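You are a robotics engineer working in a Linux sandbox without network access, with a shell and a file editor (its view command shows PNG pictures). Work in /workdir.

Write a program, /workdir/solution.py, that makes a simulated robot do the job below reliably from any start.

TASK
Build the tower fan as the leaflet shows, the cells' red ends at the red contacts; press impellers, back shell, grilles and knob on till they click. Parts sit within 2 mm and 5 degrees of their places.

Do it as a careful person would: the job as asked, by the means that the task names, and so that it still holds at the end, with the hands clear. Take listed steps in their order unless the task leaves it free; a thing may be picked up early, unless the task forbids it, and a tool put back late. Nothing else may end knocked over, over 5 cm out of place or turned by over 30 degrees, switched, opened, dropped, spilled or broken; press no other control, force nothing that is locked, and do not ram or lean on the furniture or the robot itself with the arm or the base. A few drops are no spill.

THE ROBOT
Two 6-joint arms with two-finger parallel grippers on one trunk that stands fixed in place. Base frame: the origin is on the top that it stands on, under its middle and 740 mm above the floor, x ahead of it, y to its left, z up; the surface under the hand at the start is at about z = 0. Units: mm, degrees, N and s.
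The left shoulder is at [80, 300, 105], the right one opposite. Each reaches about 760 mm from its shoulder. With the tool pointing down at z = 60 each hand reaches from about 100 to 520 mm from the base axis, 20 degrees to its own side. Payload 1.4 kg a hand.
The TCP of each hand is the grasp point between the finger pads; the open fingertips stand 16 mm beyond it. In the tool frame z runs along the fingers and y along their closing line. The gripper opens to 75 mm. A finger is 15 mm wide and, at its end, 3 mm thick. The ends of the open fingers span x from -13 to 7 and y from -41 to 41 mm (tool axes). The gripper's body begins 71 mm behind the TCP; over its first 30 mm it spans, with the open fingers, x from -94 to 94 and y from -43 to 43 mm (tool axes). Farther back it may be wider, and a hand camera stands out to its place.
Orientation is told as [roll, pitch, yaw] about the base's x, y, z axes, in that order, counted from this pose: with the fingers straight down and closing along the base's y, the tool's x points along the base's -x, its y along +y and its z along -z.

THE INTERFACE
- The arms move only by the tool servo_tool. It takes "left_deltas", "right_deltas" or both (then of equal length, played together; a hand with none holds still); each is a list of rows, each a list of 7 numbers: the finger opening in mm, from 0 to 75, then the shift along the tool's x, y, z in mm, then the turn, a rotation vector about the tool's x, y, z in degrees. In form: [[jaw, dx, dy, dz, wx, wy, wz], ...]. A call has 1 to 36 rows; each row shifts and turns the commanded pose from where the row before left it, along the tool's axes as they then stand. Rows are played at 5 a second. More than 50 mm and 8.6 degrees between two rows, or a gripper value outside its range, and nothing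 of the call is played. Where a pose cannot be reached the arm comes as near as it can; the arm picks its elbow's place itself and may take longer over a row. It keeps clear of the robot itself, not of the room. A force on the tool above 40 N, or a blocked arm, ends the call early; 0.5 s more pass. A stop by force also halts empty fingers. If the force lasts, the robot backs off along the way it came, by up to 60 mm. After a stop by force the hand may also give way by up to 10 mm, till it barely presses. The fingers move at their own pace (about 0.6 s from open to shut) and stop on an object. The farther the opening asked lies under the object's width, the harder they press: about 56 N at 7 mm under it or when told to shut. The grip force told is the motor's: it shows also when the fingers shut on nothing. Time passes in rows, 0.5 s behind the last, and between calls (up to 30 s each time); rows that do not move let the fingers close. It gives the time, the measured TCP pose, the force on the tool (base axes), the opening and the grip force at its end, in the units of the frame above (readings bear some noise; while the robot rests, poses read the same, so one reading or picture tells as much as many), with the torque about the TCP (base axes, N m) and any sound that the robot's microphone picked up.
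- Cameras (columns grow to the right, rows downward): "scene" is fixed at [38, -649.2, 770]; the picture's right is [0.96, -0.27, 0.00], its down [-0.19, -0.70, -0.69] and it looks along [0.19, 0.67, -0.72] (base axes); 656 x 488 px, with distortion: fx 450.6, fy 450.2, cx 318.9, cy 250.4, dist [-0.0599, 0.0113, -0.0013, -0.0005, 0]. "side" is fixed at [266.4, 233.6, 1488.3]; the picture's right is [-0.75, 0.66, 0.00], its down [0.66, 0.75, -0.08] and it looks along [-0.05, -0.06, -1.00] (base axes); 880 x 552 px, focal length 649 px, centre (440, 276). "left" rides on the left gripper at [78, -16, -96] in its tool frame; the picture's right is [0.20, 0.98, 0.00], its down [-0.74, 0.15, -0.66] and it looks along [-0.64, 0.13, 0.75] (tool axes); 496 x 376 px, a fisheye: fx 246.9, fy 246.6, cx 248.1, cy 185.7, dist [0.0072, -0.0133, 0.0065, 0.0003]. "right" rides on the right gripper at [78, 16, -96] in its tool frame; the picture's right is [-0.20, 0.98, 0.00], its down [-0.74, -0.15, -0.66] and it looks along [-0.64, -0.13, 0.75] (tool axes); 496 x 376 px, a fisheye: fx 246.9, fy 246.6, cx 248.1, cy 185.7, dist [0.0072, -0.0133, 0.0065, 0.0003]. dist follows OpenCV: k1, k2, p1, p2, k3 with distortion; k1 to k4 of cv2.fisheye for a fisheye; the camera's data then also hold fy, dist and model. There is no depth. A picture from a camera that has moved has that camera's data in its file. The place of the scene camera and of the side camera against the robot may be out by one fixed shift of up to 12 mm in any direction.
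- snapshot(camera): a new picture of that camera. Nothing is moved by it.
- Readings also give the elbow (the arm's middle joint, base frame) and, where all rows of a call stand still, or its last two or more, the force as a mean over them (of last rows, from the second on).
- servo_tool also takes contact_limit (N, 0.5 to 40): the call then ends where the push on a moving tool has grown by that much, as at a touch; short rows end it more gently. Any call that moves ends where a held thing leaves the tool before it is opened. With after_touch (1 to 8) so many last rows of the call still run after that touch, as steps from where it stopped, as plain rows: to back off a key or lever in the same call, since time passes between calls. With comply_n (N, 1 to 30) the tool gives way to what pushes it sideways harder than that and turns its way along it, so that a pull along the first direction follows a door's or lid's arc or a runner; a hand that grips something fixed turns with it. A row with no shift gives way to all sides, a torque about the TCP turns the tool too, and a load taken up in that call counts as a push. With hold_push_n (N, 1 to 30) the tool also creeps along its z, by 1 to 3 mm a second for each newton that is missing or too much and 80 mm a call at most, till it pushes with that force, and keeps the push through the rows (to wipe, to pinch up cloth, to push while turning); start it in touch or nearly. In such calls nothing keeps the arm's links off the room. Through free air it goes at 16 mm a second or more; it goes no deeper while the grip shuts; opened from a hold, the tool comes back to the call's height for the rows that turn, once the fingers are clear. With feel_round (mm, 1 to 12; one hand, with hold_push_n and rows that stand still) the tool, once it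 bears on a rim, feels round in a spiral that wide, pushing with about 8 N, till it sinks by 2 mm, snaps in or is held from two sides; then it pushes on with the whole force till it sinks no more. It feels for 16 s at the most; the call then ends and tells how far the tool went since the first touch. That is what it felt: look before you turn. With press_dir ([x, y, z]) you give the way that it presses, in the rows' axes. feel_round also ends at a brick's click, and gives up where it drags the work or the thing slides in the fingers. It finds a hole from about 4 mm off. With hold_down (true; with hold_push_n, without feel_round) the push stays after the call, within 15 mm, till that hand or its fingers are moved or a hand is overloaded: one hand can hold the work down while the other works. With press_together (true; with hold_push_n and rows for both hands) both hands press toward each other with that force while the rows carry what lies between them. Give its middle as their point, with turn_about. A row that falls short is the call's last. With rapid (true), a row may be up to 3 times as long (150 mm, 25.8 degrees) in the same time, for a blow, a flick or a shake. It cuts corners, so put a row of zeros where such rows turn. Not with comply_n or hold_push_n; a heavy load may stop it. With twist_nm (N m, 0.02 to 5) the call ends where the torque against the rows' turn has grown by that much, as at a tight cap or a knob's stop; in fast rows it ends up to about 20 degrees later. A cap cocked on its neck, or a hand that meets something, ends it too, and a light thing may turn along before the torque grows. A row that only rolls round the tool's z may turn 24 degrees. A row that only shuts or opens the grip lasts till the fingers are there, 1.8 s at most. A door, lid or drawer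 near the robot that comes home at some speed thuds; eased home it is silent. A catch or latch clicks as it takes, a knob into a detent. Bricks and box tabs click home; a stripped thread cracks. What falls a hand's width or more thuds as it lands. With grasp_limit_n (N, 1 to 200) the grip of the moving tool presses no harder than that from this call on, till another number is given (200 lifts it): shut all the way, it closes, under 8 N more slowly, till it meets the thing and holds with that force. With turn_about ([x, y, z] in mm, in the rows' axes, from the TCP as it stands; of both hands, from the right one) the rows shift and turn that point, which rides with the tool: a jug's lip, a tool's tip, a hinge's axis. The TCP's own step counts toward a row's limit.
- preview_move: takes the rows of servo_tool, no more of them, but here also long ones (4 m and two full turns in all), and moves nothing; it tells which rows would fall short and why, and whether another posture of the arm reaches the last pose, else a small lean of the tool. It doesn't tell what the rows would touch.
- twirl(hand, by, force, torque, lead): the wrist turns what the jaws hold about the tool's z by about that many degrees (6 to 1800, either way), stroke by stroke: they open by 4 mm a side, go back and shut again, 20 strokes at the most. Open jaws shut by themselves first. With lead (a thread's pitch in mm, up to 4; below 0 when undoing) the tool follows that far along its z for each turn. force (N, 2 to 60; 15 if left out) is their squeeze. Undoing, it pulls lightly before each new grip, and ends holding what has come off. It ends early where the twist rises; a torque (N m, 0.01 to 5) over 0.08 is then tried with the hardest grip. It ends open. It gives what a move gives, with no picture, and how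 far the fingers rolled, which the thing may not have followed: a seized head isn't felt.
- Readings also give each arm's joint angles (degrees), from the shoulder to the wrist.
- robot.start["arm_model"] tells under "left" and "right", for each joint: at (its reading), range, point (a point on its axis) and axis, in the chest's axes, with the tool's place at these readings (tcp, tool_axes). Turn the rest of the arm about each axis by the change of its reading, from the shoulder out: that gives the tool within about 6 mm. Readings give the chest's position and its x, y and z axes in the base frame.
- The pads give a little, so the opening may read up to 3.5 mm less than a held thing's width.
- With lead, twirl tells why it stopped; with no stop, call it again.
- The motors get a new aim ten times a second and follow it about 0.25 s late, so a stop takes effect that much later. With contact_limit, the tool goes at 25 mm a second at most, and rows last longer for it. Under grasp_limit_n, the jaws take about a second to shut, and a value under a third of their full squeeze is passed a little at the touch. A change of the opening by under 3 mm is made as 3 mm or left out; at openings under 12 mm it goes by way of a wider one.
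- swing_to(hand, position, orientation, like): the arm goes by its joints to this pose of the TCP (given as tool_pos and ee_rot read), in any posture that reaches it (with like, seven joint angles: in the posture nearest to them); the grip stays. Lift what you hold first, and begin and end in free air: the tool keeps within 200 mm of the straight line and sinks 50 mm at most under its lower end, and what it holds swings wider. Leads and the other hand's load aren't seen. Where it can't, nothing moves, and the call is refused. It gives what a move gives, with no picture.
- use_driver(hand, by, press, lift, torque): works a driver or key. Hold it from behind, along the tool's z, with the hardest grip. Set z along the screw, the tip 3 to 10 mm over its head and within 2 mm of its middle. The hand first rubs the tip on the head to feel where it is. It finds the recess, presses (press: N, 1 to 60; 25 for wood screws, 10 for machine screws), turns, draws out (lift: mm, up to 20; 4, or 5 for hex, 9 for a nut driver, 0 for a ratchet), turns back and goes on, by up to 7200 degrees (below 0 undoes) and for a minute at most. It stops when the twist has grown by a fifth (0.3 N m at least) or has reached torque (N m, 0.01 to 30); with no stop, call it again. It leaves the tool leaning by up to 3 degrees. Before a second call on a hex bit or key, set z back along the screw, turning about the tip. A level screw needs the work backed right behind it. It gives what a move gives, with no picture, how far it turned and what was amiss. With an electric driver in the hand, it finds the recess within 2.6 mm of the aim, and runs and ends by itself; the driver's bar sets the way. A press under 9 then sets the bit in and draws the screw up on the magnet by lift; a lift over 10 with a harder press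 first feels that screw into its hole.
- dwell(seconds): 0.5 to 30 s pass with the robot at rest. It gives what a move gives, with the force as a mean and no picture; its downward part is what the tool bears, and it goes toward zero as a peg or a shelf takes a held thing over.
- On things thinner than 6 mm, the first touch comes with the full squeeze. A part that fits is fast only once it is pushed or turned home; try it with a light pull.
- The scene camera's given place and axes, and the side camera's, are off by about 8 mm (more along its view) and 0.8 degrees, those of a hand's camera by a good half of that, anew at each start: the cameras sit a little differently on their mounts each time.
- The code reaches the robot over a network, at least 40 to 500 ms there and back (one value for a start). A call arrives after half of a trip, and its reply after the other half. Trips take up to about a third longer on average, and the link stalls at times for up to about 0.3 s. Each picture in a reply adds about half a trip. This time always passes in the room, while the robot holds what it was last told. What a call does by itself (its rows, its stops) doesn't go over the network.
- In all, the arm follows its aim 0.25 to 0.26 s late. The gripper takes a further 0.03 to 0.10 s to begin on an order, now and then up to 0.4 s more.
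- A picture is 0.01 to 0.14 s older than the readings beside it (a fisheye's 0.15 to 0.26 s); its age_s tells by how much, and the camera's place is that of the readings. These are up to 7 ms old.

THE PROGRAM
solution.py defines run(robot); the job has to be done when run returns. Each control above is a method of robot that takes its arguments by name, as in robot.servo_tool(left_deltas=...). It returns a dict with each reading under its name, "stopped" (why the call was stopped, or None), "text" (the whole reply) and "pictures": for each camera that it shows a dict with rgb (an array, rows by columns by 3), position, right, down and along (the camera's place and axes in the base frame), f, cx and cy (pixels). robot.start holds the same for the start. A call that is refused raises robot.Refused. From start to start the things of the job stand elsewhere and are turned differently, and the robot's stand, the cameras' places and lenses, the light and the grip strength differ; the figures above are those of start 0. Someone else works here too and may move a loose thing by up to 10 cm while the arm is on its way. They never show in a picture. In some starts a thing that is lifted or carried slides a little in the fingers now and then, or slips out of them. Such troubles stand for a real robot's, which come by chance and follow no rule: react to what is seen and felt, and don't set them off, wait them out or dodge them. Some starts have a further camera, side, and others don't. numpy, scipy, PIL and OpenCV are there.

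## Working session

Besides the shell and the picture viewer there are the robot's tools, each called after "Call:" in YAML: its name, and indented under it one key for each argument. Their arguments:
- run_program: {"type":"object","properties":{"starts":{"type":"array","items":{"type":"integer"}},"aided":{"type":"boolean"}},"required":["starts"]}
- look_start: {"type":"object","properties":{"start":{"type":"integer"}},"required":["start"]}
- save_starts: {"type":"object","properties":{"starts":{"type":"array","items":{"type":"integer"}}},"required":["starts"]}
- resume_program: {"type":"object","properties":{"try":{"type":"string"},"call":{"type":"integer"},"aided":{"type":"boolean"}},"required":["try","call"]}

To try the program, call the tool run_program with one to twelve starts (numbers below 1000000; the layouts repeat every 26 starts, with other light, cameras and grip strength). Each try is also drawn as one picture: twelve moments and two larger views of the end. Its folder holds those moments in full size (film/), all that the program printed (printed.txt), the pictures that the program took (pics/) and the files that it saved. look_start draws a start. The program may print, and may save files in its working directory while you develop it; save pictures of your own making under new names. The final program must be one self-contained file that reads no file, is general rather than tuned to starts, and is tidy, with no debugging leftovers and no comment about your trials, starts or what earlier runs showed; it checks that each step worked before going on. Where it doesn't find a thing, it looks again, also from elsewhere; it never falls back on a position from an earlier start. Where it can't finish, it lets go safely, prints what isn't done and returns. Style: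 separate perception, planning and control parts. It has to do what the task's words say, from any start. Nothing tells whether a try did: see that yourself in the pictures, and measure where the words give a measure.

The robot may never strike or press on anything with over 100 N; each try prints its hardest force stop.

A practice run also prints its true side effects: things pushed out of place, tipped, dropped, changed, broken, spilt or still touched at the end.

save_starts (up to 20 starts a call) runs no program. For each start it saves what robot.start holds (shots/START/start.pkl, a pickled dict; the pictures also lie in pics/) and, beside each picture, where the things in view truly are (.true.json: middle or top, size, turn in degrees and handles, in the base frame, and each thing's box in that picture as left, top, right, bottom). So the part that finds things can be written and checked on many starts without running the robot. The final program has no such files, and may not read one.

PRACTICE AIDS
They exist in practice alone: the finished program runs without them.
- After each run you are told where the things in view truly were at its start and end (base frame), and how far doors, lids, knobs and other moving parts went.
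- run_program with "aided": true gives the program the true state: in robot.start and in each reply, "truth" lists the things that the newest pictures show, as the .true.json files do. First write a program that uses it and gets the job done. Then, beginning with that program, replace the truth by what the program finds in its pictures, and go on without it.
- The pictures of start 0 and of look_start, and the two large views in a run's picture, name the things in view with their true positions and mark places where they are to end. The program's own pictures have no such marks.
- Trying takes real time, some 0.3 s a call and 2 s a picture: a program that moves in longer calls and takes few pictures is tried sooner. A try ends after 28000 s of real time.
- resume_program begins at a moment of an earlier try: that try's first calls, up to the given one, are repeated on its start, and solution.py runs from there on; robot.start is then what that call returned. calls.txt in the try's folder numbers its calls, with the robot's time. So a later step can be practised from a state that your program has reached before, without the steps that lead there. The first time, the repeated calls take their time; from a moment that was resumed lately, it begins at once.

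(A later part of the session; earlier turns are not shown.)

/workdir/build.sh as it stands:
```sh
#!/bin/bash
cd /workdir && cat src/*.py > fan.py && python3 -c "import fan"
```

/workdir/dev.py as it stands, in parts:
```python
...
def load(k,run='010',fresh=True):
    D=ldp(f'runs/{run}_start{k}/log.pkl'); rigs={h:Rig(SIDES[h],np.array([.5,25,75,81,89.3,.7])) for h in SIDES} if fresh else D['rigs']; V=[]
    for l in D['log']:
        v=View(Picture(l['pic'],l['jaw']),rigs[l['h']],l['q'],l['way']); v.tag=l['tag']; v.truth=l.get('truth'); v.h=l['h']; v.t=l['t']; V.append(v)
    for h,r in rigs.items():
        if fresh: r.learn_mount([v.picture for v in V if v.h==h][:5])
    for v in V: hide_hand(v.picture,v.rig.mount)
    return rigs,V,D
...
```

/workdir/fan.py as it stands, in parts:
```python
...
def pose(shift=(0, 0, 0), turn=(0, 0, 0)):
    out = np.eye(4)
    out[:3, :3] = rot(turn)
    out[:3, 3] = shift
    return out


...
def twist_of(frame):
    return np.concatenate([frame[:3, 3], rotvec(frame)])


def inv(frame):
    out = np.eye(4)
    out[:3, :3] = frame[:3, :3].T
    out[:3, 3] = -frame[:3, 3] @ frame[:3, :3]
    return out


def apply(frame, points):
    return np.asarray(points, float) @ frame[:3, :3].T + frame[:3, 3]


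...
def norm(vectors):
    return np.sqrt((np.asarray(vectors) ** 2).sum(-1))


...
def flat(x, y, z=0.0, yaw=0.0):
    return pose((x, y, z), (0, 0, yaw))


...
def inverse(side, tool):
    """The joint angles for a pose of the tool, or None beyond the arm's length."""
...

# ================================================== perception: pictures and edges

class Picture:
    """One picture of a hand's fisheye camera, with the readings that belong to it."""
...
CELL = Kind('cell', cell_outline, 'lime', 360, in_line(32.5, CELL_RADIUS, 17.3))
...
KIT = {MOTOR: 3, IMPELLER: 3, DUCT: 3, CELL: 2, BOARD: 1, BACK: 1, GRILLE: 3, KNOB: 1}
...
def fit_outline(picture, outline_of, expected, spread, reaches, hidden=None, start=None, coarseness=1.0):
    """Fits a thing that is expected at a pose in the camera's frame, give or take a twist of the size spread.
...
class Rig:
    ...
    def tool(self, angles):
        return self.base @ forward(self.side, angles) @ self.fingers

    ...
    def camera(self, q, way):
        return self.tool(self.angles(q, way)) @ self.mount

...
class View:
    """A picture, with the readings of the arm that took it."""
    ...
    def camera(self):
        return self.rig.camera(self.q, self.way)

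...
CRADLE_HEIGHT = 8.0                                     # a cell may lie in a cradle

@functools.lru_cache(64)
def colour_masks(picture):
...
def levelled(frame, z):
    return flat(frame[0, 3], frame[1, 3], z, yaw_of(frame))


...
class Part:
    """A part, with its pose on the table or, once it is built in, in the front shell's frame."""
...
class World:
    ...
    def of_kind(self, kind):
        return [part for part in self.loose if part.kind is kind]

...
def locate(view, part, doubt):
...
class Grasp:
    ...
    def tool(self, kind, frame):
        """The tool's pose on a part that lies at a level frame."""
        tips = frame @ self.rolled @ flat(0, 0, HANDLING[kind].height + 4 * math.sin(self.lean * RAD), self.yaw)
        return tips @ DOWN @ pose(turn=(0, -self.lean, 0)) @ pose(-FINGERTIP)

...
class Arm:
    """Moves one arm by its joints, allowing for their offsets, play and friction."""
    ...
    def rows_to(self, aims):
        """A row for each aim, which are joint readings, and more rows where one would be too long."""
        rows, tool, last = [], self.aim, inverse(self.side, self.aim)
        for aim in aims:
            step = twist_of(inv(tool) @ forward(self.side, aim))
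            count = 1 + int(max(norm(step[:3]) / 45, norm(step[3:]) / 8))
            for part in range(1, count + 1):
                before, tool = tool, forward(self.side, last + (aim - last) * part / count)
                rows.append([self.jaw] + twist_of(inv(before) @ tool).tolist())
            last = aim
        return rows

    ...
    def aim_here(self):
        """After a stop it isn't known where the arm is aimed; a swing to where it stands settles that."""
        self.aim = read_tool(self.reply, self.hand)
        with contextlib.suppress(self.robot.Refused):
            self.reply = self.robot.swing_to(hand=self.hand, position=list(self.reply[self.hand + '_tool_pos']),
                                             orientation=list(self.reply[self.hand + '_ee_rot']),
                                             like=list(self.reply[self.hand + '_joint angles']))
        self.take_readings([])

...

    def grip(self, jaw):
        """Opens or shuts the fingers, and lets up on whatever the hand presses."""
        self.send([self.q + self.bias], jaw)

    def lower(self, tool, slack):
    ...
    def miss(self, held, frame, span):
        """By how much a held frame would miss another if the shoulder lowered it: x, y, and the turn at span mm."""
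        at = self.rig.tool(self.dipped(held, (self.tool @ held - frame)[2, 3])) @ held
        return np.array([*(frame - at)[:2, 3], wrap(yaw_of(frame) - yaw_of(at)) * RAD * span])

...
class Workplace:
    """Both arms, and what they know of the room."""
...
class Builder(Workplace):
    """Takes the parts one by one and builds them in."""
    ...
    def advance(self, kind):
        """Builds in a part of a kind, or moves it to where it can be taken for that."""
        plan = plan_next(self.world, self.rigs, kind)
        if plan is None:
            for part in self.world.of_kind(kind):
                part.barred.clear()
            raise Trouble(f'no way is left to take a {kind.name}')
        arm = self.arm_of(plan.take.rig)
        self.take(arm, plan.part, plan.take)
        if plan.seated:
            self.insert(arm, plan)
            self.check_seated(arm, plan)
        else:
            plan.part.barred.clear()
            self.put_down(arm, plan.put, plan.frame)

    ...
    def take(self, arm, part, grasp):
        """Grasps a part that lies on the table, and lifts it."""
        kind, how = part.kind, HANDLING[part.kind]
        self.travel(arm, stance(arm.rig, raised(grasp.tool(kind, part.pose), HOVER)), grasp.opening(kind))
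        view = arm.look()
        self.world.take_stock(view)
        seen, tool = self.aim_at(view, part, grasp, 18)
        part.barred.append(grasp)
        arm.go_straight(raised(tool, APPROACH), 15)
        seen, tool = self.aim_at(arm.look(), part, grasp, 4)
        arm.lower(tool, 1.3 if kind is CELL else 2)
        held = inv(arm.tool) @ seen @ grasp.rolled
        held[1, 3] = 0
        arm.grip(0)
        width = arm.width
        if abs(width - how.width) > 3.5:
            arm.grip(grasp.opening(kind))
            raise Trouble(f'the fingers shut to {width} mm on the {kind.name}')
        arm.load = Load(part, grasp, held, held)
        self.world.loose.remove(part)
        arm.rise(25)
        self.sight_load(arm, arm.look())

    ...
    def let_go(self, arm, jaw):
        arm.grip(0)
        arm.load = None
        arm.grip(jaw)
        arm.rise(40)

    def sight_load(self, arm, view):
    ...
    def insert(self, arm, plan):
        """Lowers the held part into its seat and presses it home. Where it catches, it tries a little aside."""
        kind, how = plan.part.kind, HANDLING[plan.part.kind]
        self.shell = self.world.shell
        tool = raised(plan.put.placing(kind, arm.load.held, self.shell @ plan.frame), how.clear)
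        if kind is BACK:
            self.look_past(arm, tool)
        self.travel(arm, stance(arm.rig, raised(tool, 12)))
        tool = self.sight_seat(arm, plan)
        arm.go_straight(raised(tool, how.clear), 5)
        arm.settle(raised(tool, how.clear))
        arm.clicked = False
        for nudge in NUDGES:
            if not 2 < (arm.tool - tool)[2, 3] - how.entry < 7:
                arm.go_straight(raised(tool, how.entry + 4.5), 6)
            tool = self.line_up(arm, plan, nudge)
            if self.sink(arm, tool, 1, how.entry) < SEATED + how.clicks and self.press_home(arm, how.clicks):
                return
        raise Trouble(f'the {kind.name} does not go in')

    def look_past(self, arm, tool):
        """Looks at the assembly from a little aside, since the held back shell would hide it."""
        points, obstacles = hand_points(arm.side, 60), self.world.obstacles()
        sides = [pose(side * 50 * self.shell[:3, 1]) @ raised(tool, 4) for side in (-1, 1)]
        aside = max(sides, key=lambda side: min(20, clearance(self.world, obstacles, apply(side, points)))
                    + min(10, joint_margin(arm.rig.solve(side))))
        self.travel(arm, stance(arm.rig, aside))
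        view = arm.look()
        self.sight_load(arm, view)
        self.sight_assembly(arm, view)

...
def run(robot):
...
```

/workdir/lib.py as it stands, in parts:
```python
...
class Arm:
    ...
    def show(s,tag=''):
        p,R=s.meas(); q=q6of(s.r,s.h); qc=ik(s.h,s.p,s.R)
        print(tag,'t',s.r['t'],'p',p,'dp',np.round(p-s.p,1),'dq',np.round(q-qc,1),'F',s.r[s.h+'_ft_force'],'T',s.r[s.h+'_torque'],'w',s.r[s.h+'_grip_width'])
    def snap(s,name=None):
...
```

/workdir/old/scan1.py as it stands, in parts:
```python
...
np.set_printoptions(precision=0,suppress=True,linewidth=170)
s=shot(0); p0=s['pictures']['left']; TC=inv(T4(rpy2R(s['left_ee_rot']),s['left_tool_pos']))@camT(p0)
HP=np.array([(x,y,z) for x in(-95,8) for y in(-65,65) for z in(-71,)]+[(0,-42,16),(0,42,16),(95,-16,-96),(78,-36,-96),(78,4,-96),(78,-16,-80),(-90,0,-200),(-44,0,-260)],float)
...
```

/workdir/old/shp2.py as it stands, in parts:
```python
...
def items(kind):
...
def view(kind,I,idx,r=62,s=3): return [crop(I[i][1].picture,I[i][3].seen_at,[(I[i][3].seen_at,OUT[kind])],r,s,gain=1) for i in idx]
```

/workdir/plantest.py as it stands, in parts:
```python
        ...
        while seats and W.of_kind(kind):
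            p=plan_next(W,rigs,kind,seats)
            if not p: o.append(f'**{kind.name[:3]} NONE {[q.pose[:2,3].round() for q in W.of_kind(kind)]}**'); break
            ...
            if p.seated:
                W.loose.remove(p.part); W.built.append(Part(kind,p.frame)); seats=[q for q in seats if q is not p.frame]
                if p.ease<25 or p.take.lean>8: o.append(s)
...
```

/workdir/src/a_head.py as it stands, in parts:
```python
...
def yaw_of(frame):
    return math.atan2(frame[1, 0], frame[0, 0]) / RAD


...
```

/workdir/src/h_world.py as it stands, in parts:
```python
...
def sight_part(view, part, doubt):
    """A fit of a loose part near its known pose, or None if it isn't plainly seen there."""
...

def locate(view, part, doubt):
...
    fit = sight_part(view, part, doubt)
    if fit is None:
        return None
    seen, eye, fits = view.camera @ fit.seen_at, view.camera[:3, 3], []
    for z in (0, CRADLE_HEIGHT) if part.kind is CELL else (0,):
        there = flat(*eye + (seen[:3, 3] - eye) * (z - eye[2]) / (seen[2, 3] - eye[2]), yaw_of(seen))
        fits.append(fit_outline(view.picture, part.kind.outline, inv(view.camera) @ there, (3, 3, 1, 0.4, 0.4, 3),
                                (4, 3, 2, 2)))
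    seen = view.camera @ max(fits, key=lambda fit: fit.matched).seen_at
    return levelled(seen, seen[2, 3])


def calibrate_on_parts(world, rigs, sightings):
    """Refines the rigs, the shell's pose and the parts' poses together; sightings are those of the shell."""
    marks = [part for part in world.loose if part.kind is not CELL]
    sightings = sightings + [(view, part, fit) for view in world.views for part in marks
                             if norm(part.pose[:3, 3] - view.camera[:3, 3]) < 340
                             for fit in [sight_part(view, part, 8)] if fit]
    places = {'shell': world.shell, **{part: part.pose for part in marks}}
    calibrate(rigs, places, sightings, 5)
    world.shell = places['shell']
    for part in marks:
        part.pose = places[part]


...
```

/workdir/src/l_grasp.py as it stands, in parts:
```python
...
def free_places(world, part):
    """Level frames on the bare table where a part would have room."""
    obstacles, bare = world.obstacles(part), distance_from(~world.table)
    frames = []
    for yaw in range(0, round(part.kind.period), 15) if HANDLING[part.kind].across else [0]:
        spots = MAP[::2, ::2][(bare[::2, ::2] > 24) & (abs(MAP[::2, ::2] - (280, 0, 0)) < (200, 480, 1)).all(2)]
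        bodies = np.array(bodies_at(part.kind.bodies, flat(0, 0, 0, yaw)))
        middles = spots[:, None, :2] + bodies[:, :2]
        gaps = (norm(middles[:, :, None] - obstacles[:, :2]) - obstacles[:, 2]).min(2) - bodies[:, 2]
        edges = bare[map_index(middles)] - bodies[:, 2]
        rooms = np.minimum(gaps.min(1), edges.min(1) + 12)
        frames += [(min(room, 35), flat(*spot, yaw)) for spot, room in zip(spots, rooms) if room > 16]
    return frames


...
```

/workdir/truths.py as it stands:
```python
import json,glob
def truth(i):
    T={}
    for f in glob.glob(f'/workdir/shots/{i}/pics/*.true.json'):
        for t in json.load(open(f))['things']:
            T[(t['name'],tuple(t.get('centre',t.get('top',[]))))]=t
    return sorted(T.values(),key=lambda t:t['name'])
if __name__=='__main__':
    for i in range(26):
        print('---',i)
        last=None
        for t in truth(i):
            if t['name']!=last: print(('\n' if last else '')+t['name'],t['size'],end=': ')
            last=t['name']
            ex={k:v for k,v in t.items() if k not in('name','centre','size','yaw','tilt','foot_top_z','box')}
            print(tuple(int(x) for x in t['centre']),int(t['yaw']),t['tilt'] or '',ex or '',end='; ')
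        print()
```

```bash
cd /workdir && export OMP_NUM_THREADS=1 && ls runs/012_start0/pics | grep png | sed -n '5,9p;100,101p' | tr '\n' ' '; python3 - <<'E'
def sub(f,a,b):
    s=open(f).read(); assert s.count(a)==1,(f,a,s.count(a)); open(f,'w').write(s.replace(a,b))
sub('src/g_find.py','@functools.lru_cache(64)','@functools.lru_cache(24)')
f='src/m_arm.py'
sub(f,'''    def grip(self, jaw):
        """Opens or shuts the fingers, and lets up on whatever the hand presses."""
        self.send([self.q + self.bias], jaw)
''','''    def relax(self):
        self.send([self.q + self.bias])

    def grip(self, jaw):
        self.relax()
        self.send([inverse(self.side, self.aim)], jaw)
''')
sub(f,"twist_of(inv(before) @ tool).tolist()","twist_of(inv(before) @ tool).round(5).tolist()")
f='src/n_job.py'
sub(f,"        arm.grip(0)\n        arm.load = None\n        arm.grip(jaw)\n","        arm.grip(jaw)\n        arm.load = None\n")
sub(f,"        arm.grip(0)\n        return arm.clicked","        arm.relax()\n        return arm.clicked")
E
./build.sh
cat > ex.py <<'E'
# dev: logging wrappers
from dev import *
import fan,os,io,traceback
cv2.setNumThreads(0)
LOG=[]; CALLS=[]; TAG=['']; ROB=[None]
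class Spy:
    def __init__(s,robot): s.r=robot; s.start=robot.start; s.Refused=robot.Refused; s.n=0; s.last=robot.start; s.truth=robot.start.get('truth',[]); ROB[0]=s
    def __getattr__(s,name):
        f=getattr(s.r,name)
        def g(**k):
            try: r=f(**k)
            except s.Refused as e: note('  REFUSED',name,str(e)[:200]); raise
            s.n+=1
            if 't' in r and name!='preview_move': s.last=r
            if r.get('truth'): s.truth=r['truth']
            if r.get('stopped') or name=='swing_to' or any('reach' in q for q in r): note('  STOP',s.n,name,{a:b for a,b in r.items() if a=='t' or not(a.startswith(('left_','right_','chest')) or a in('pictures','truth','text'))})
            if r.get('heard'): note('    heard',r['heard'],s.n)
            CALLS.append(dict(n=s.n,name=name,tag=TAG[0],rows=len(k.get('left_deltas') or k.get('right_deltas') or []),reply={a:b for a,b in r.items() if a not in('pictures','truth','text')})); return r
        return g
def snapshot(self):
    s=self.robot.snapshot(camera=self.hand); data=s['pictures'][self.hand]
    v=View(Picture(data,self.width),self.rig,self.q,self.way)
    LOG.append(dict(h=self.hand,tag=TAG[0],pic={k:x for k,x in data.items() if k!='rgb'},jaw=self.width,q=self.q,way=self.way,truth=self.robot.truth,t=self.reply['t'],n=self.robot.n,load=self.load and (self.load.part.kind.name,self.load.gripped.copy(),self.load.held.copy()))); return v
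Arm.snapshot=snapshot
_send=Arm.send
def send(self,aims,jaw=None,**k):
    try: _send(self,aims,jaw,**k)
    finally: CALLS[-1].update(h=self.hand,aim=aims[-1],q=self.q,way=self.way,bias=self.bias.copy(),tool=self.tool)
Arm.send=send
F=[None]
def fmt(x):
    if isinstance(x,(float,np.floating)): return '%.2f'%x
    if isinstance(x,np.ndarray): return '['+' '.join('%.1f'%v for v in x.ravel())+']'
    return x
def note(*a):
    if F[0] is None: F[0]=open('notes.txt','w')
    print(*map(fmt,a),file=F[0],flush=True)
fan.print=lambda *a: note('PRINT',*a)
def save(B,**k): pickle.dump(dict(log=LOG,calls=CALLS,rigs={a.hand:a.rig for a in B.arms},shell=B.world.shell,built=[(p.kind.name,p.pose) for p in B.world.built],**k),open('log.pkl','wb'))
def truth_near(kind,p):
    c=[t for t in ROB[0].truth if kind.name in t['name']]
    return min(c,key=lambda t:norm(np.array(t['centre'][:2])-p[:2])) if c else None
def tfmt(t,T): return t and f"{fmt(apply(inv(T),t['centre']))} z{t['foot_top_z']} tilt {t['tilt']} yaw {t['yaw']}"
class Pk(pickle.Pickler):
    def persistent_id(s,o):
        if isinstance(o,Spy): return 'robot'
        if isinstance(o,Kind): return o.name
class Up(pickle.Unpickler):
    def persistent_load(s,i): return s.robot if i=='robot' else {k.name:k for k in KIT}[i]
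def checkpoint(B):
    robot=ROB[0]; B.arms[0].relax(); V=B.world.views; B.world.views=[[v for v in V if v.rig is r][-1] for r in B.rigs]
    with open('ck_%d_%.2f.pkl'%(robot.n,robot.last['t']),'wb') as f: Pk(f).dump((B.__dict__,robot.n,robot.last['left_tool_pos'],robot.last['right_tool_pos']))
    B.world.views=V
def restore(B):
    robot=ROB[0]
    if robot.start.get('t',1)==0: return False
    for f in sorted(glob.glob('/workdir/runs/*/ck_*_%.2f.pkl'%robot.start['t']),reverse=True):
        u=Up(open(f,'rb')); u.robot=robot; d,n,p,p2=u.load()
        if norm(np.subtract(p,robot.start['left_tool_pos']))+norm(np.subtract(p2,robot.start['right_tool_pos']))<1: B.__dict__.update(d); robot.n=n; note('restored',f); return True
    raise Exception('no checkpoint %s'%robot.start['t'])
def wrap_(cls,name,after=None,before=None):
    f=getattr(cls,name)
    def g(self,*a,**k):
        n=ROB[0].n; old=TAG[0]; TAG[0]=name
        try:
            pre=before and before(self,*a,**k); r=f(self,*a,**k)
        finally: TAG[0]=old
        if after: after(self,r,ROB[0].n-n,pre,*a,**k)
        return r
    setattr(cls,name,g)
def force(arm): return np.array(arm.reply[arm.hand+'_ft_force'])
_survey=Workplace.survey
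def survey(B):
    if not restore(B):
        _survey(B); W=B.world
        note('SURVEY',ROB[0].last['t'],twist_of(W.shell),{k.name:len(W.of_kind(k))-n for k,n in KIT.items() if len(W.of_kind(k))!=n},'cpu %.0f'%time.process_time())
Workplace.survey=survey
_plan=fan.plan_next
def plan_(W,rigs,kind):
    p=_plan(W,rigs,kind)
    if p: note(kind.name.upper(),'LR'[p.take.rig.side<0],p.part.pose[:3,3],'->','seat' if p.seated else 'table',p.frame[:2,3],'yaw',p.take.yaw,p.put.yaw,'lean',p.take.lean,'roll',p.take.roll,'ease %.0f'%p.ease,'ck',ROB[0].n,'t %.0f'%ROB[0].last['t'])
    return p
fan.plan_next=plan_
wrap_(Builder,'advance',before=lambda B,k: checkpoint(B))
wrap_(Workplace,'search',lambda B,r,n,p,k: n and note('SEARCH',k.name,n,'calls'))
wrap_(Builder,'aim_at',lambda B,r,n,p,v,part,g,d: note('  seen',r[0][:3,3],'truth',tfmt(truth_near(part.kind,r[0][:3,3]),levelled(r[0],0))))
wrap_(Arm,'lower',lambda a,r,n,p,T,s: note('  lower',n,(a.tool-T)[:3,3],force(a)))
wrap_(Arm,'settle',lambda a,r,n,p,T: note('  settle',n,twist_of(inv(T)@a.tool)))
wrap_(Arm,'trim',lambda a,r,n,p,h,f,sp,s: note('   trim',n,p,a.miss(h,f,sp)),lambda a,h,f,sp,s: a.miss(h,f,sp))
wrap_(Arm,'press',lambda a,r,n,p,h,f: note('   press',f,'dz',(a.tool@h)[2,3]-p,force(a)),lambda a,h,f:(a.tool@h)[2,3])
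wrap_(Builder,'sight_load',lambda B,r,n,p,a,v: note('   load',ROB[0].n,'w',a.width,r.support,r.shown,twist_of(inv(a.load.gripped)@a.load.held)))
wrap_(Builder,'sight_assembly',lambda B,r,n,p,a,v: note('   asm',r.support,r.shown,twist_of(inv(B.world.shell)@v.camera@r.seen_at)))
wrap_(Builder,'sink',lambda B,r,n,p,a,T,*x: note('  sink',n,'h',r,p,twist_of(inv(T@a.load.held)@a.tool@a.load.held),force(a)),lambda B,a,T,*x: ((a.tool-T)@a.load.held)[2,3])
for nm in('take','put_down','insert','line_up','look_past','recover','let_go'): wrap_(Builder,nm)
def _chk(B,r,n,p,a,plan):
    note('  DONE',tfmt(truth_near(plan.part.kind,(B.world.shell@plan.frame)[:3,3]),B.world.shell@plan.frame))
wrap_(Builder,'check_seated',_chk)
_init=Builder.__init__; BB=[None]
def init(B,robot): _init(B,robot); BB[0]=B
Builder.__init__=init
def dev_run(robot):
    try: fan.run(Spy(robot))
    except Exception: note(traceback.format_exc()); print('crash')
    finally: note('END t',ROB[0].last['t'],'calls',ROB[0].n,'pics',len(LOG),'cpu %.0f'%time.process_time()); save(BB[0])
E
cat > solution.py <<'E'
import sys
sys.path.insert(0,'/workdir')
from ex import dev_run as run
E
python3 - <<'E'
s=open('/workdir/dev.py').read()
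s=s.replace("""    for l in D['log']:
        v=View""","""    for l in D['log']:
        if 'rgb' not in l['pic']: l['pic']['rgb']=cv2.imread(sorted(f for f in glob.glob(f'runs/{run}_start{k}/pics/*.png') if '/000_' not in f)[len(V)])[:,:,::-1]
        v=View""").replace("v.t=l['t'];","v.t=l['t']; v.n=l.get('n'); v.load=l.get('load');")
open('/workdir/dev.py','w').write(s)
E
cat > t.py <<'E'
from dev import *
# test of locate on cells
for k in (0,5,9):
    rigs,V,D=load(k,'012',False)
    for v in V:
        if v.load: continue
        for t in v.truth:
            if 'cell' in t['name'] and t['foot_top_z'][0]<10 and norm(np.array(t['centre'])-v.camera[:3,3])<260:
                for z in (0,8):
                    s=locate(v,Part(CELL,flat(*t['centre'][:2],z,t['yaw'])),10)
                    if s is not None: print(k,v.tag,round(norm(np.array(t['centre'])-v.camera[:3,3])),t['foot_top_z'][0],z,s[:3,3]-(*t['centre'][:2],0))
E
python3 t.py
```

```text
002_left.png 005_left.png 008_left.png 010_left.png 013_left.png 489_right.png 493_right.png 0  251 8.0 0 [-0.65  0.99  8.62]
0  251 8.0 8 [-0.65  0.99  8.61]
0 motor 208 8.0 0 [-0.61  1.07  8.36]
0 motor 208 8.0 8 [-0.62  1.06  8.38]
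0 impeller 187 8.0 8 [ 0.87 -0.28  9.1 ]
0 cell 172 8.0 8 [1.53 1.38 8.6 ]
5 motor 245 8.0 8 [2.2  0.31 8.  ]
5 motor 219 8.0 8 [2.8  0.24 8.27]
5 impeller 251 8.0 0 [6.55 2.44 7.7 ]
5 impeller 251 8.0 8 [6.52 2.43 7.72]
5 impeller 189 8.0 0 [ 2.73 -1.06  8.16]
5 impeller 189 8.0 8 [ 2.75 -1.11  8.22]
5 impeller 174 8.0 0 [ 2.28 -1.33  8.6 ]
5 impeller 174 8.0 8 [ 2.29 -1.37  8.66]
5 impeller 232 8.0 0 [ 1.37 -0.89  8.62]
5 impeller 232 8.0 8 [ 1.36 -0.9   8.62]
5 impeller 240 8.0 0 [ 1.26 -1.14  8.58]
5 impeller 240 8.0 8 [ 1.25 -1.15  8.59]
5 cell 181 8.0 0 [ 2.09 -0.59  8.88]
5 cell 181 8.0 8 [ 2.07 -0.67  8.98]
5 cell 182 8.0 0 [ 1.83 -0.43  8.68]
5 cell 182 8.0 8 [ 1.79 -0.5   8.78]
5 cell 181 8.0 0 [ 1.44 -1.54  8.7 ]
5 cell 181 8.0 8 [ 1.41 -1.59  8.78]
9 motor 210 8.0 0 [2.   1.2  9.23]
9 motor 210 8.0 8 [2.01 1.2  9.25]
9 motor 189 8.0 0 [1.78 0.73 9.55]
9 motor 189 8.0 8 [1.78 0.72 9.55]
9 cell 183 8.0 0 [1.88 1.41 9.27]
9 cell 183 8.0 8 [1.88 1.22 9.53]
9 cell 185 8.0 0 [1.68 1.39 9.1 ]
9 cell 185 8.0 8 [1.65 1.29 9.22]
9 cell 193 8.0 8 [0.86 0.29 9.38]
9 cell 183 8.0 8 [1.26 0.91 9.17]
```

```bash
cd /workdir && export OMP_NUM_THREADS=1 && python3 - <<'E'
s=open('src/h_world.py').read()
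a=s.index("def locate("); b=s.index("def calibrate_on_parts(")
s=s[:a]+'''def locate(view, part, doubt):
    """The level pose of a loose part as a close view shows it, or None."""
    eye, fits = view.camera[:3, 3], []
    for z in (0, CRADLE_HEIGHT) if part.kind is CELL else (0,):
        fit = sight_part(view, Part(part.kind, levelled(part.pose, z)), doubt)
        if fit:
            seen = view.camera @ fit.seen_at
            there = flat(*eye + (seen[:3, 3] - eye) * (z - eye[2]) / (seen[2, 3] - eye[2]), yaw_of(seen))
            fits.append(fit_outline(view.picture, part.kind.outline, inv(view.camera) @ there, (3, 3, 1, 0.4, 0.4, 3),
                                    (4, 3, 2, 2)))
    if not fits:
        return None
    seen = view.camera @ max(fits, key=lambda fit: fit.matched).seen_at
    return levelled(seen, seen[2, 3])


'''+s[b:]
open('src/h_world.py','w').write(s)
E
./build.sh; python3 t.py | wc -l; sed -i 's/plan_next(W,rigs,kind,seats)/plan_next(W,rigs,kind)/; s/seats=\[q for q in seats if q is not p.frame\]/seats=free_seats(W,kind)/' plantest.py; python3 plantest.py 0 1 2 3
```

```text
40
0 7s celL30/16 [boaR80[ 468 -158]>[84 80]] [knoR83[ 396 -222]>[132  48]]
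1 7s [bacR77[345  -4]>[ 324 -400]] knoR32/16
2 8s [impL56/32[618 383]>[164 128]] [knoR81[ 508 -176]>[132  48]]
3 7s impL32/16 [boaR80[ 448 -192]>[84 80]] [knoR83[ 265 -206]>[132  48]]
```

```bash
cd /workdir && export OMP_NUM_THREADS=1 && sed -i 's/(abs(MAP\[::2, ::2\] - (280, 0, 0)) < (200, 480, 1))/(abs(MAP[::2, ::2] - (300, 0, 0)) < (185, 480, 1))/' src/l_grasp.py && ./build.sh && (python3 plantest.py $(seq 0 12) > o1.txt & python3 plantest.py $(seq 13 25) > o2.txt; wait; cat o1.txt o2.txt | cut -c1-250)
```

```text
0 10s celL30/16 [boaR80[ 468 -158]>[164  16]] [knoR83[ 396 -222]>[116  64]]
1 10s [bacR77[345  -4]>[ 324 -400]] knoR32/16
2 10s [impL57/32[618 383]>[116  96]] [knoR81[ 508 -176]>[116  64]]
3 10s impL32/16 [boaR80[ 448 -192]>[164  16]] [knoR83[ 265 -206]>[116  64]]
4 7s boaR31/16 knoR29/16
5 7s
6 8s [motL82[307 214]>[164 -64]] [motL81[486 211]>[164 -64]] celL31/16 griR31/16
7 8s [motL82[255 241]>[116 -96]] [motL81[469 173]>[164 -96]] [impL82[383 259]>[148  32]] celL-25/16r-20 [griR68/24[ 548 -510]>[116 -96]]
8 4s knoR29/16
9 8s [impL22/24[586 342]>[164 -48]] ducR31/16 [boaR75/8[464 -55]>[196 128]] [knoR82[ 290 -210]>[116  64]]
10 9s [impL68/24[403 696]>[244 400]] [celL64/24[558 530]>[196 112]] [knoR82[ 244 -220]>[116  64]]
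11 5s [motL82[237 335]>[116  64]] [impL82[472 270]>[148  32]] celL24/16r10
12 7s [motL82[213 275]>[164 -80]] [impL83[367 269]>[148  32]] [impL83[444 376]>[148  32]]
13 6s [knoR82[ 302 -207]>[116  64]]
14 6s motL32/16 [ducR53/24[ 603 -266]>[ 260 -352]] knoR29/16
15 10s [impL17/32[632 257]>[116  96]] [bacL76[412  54]>[404 288]] knoR29/16
16 6s
17 6s celL20 boaR31/16 knoR27/16
18 9s impL29/16 [boaR80[ 356 -141]>[164 -32]] **gri NONE [array([607., -63.])]** [knoR82[ 179 -226]>[116  64]]
19 6s boaR31/16
20 4s motL32/16 boaR32/16 knoR29/16
21 4s
22 5s [motL63/32[601 495]>[308 448]] [boaR80[ 314 -180]>[196 -16]]
23 9s [impL82[346 142]>[164  32]] [impL82[494 246]>[196  64]] [celL62/16r-20[525 141]>[116  80]]
24 6s ducR32/16 [boaR80[ 450 -117]>[132 112]]
25 7s [knoR82[ 375 -274]>[116  64]]
```

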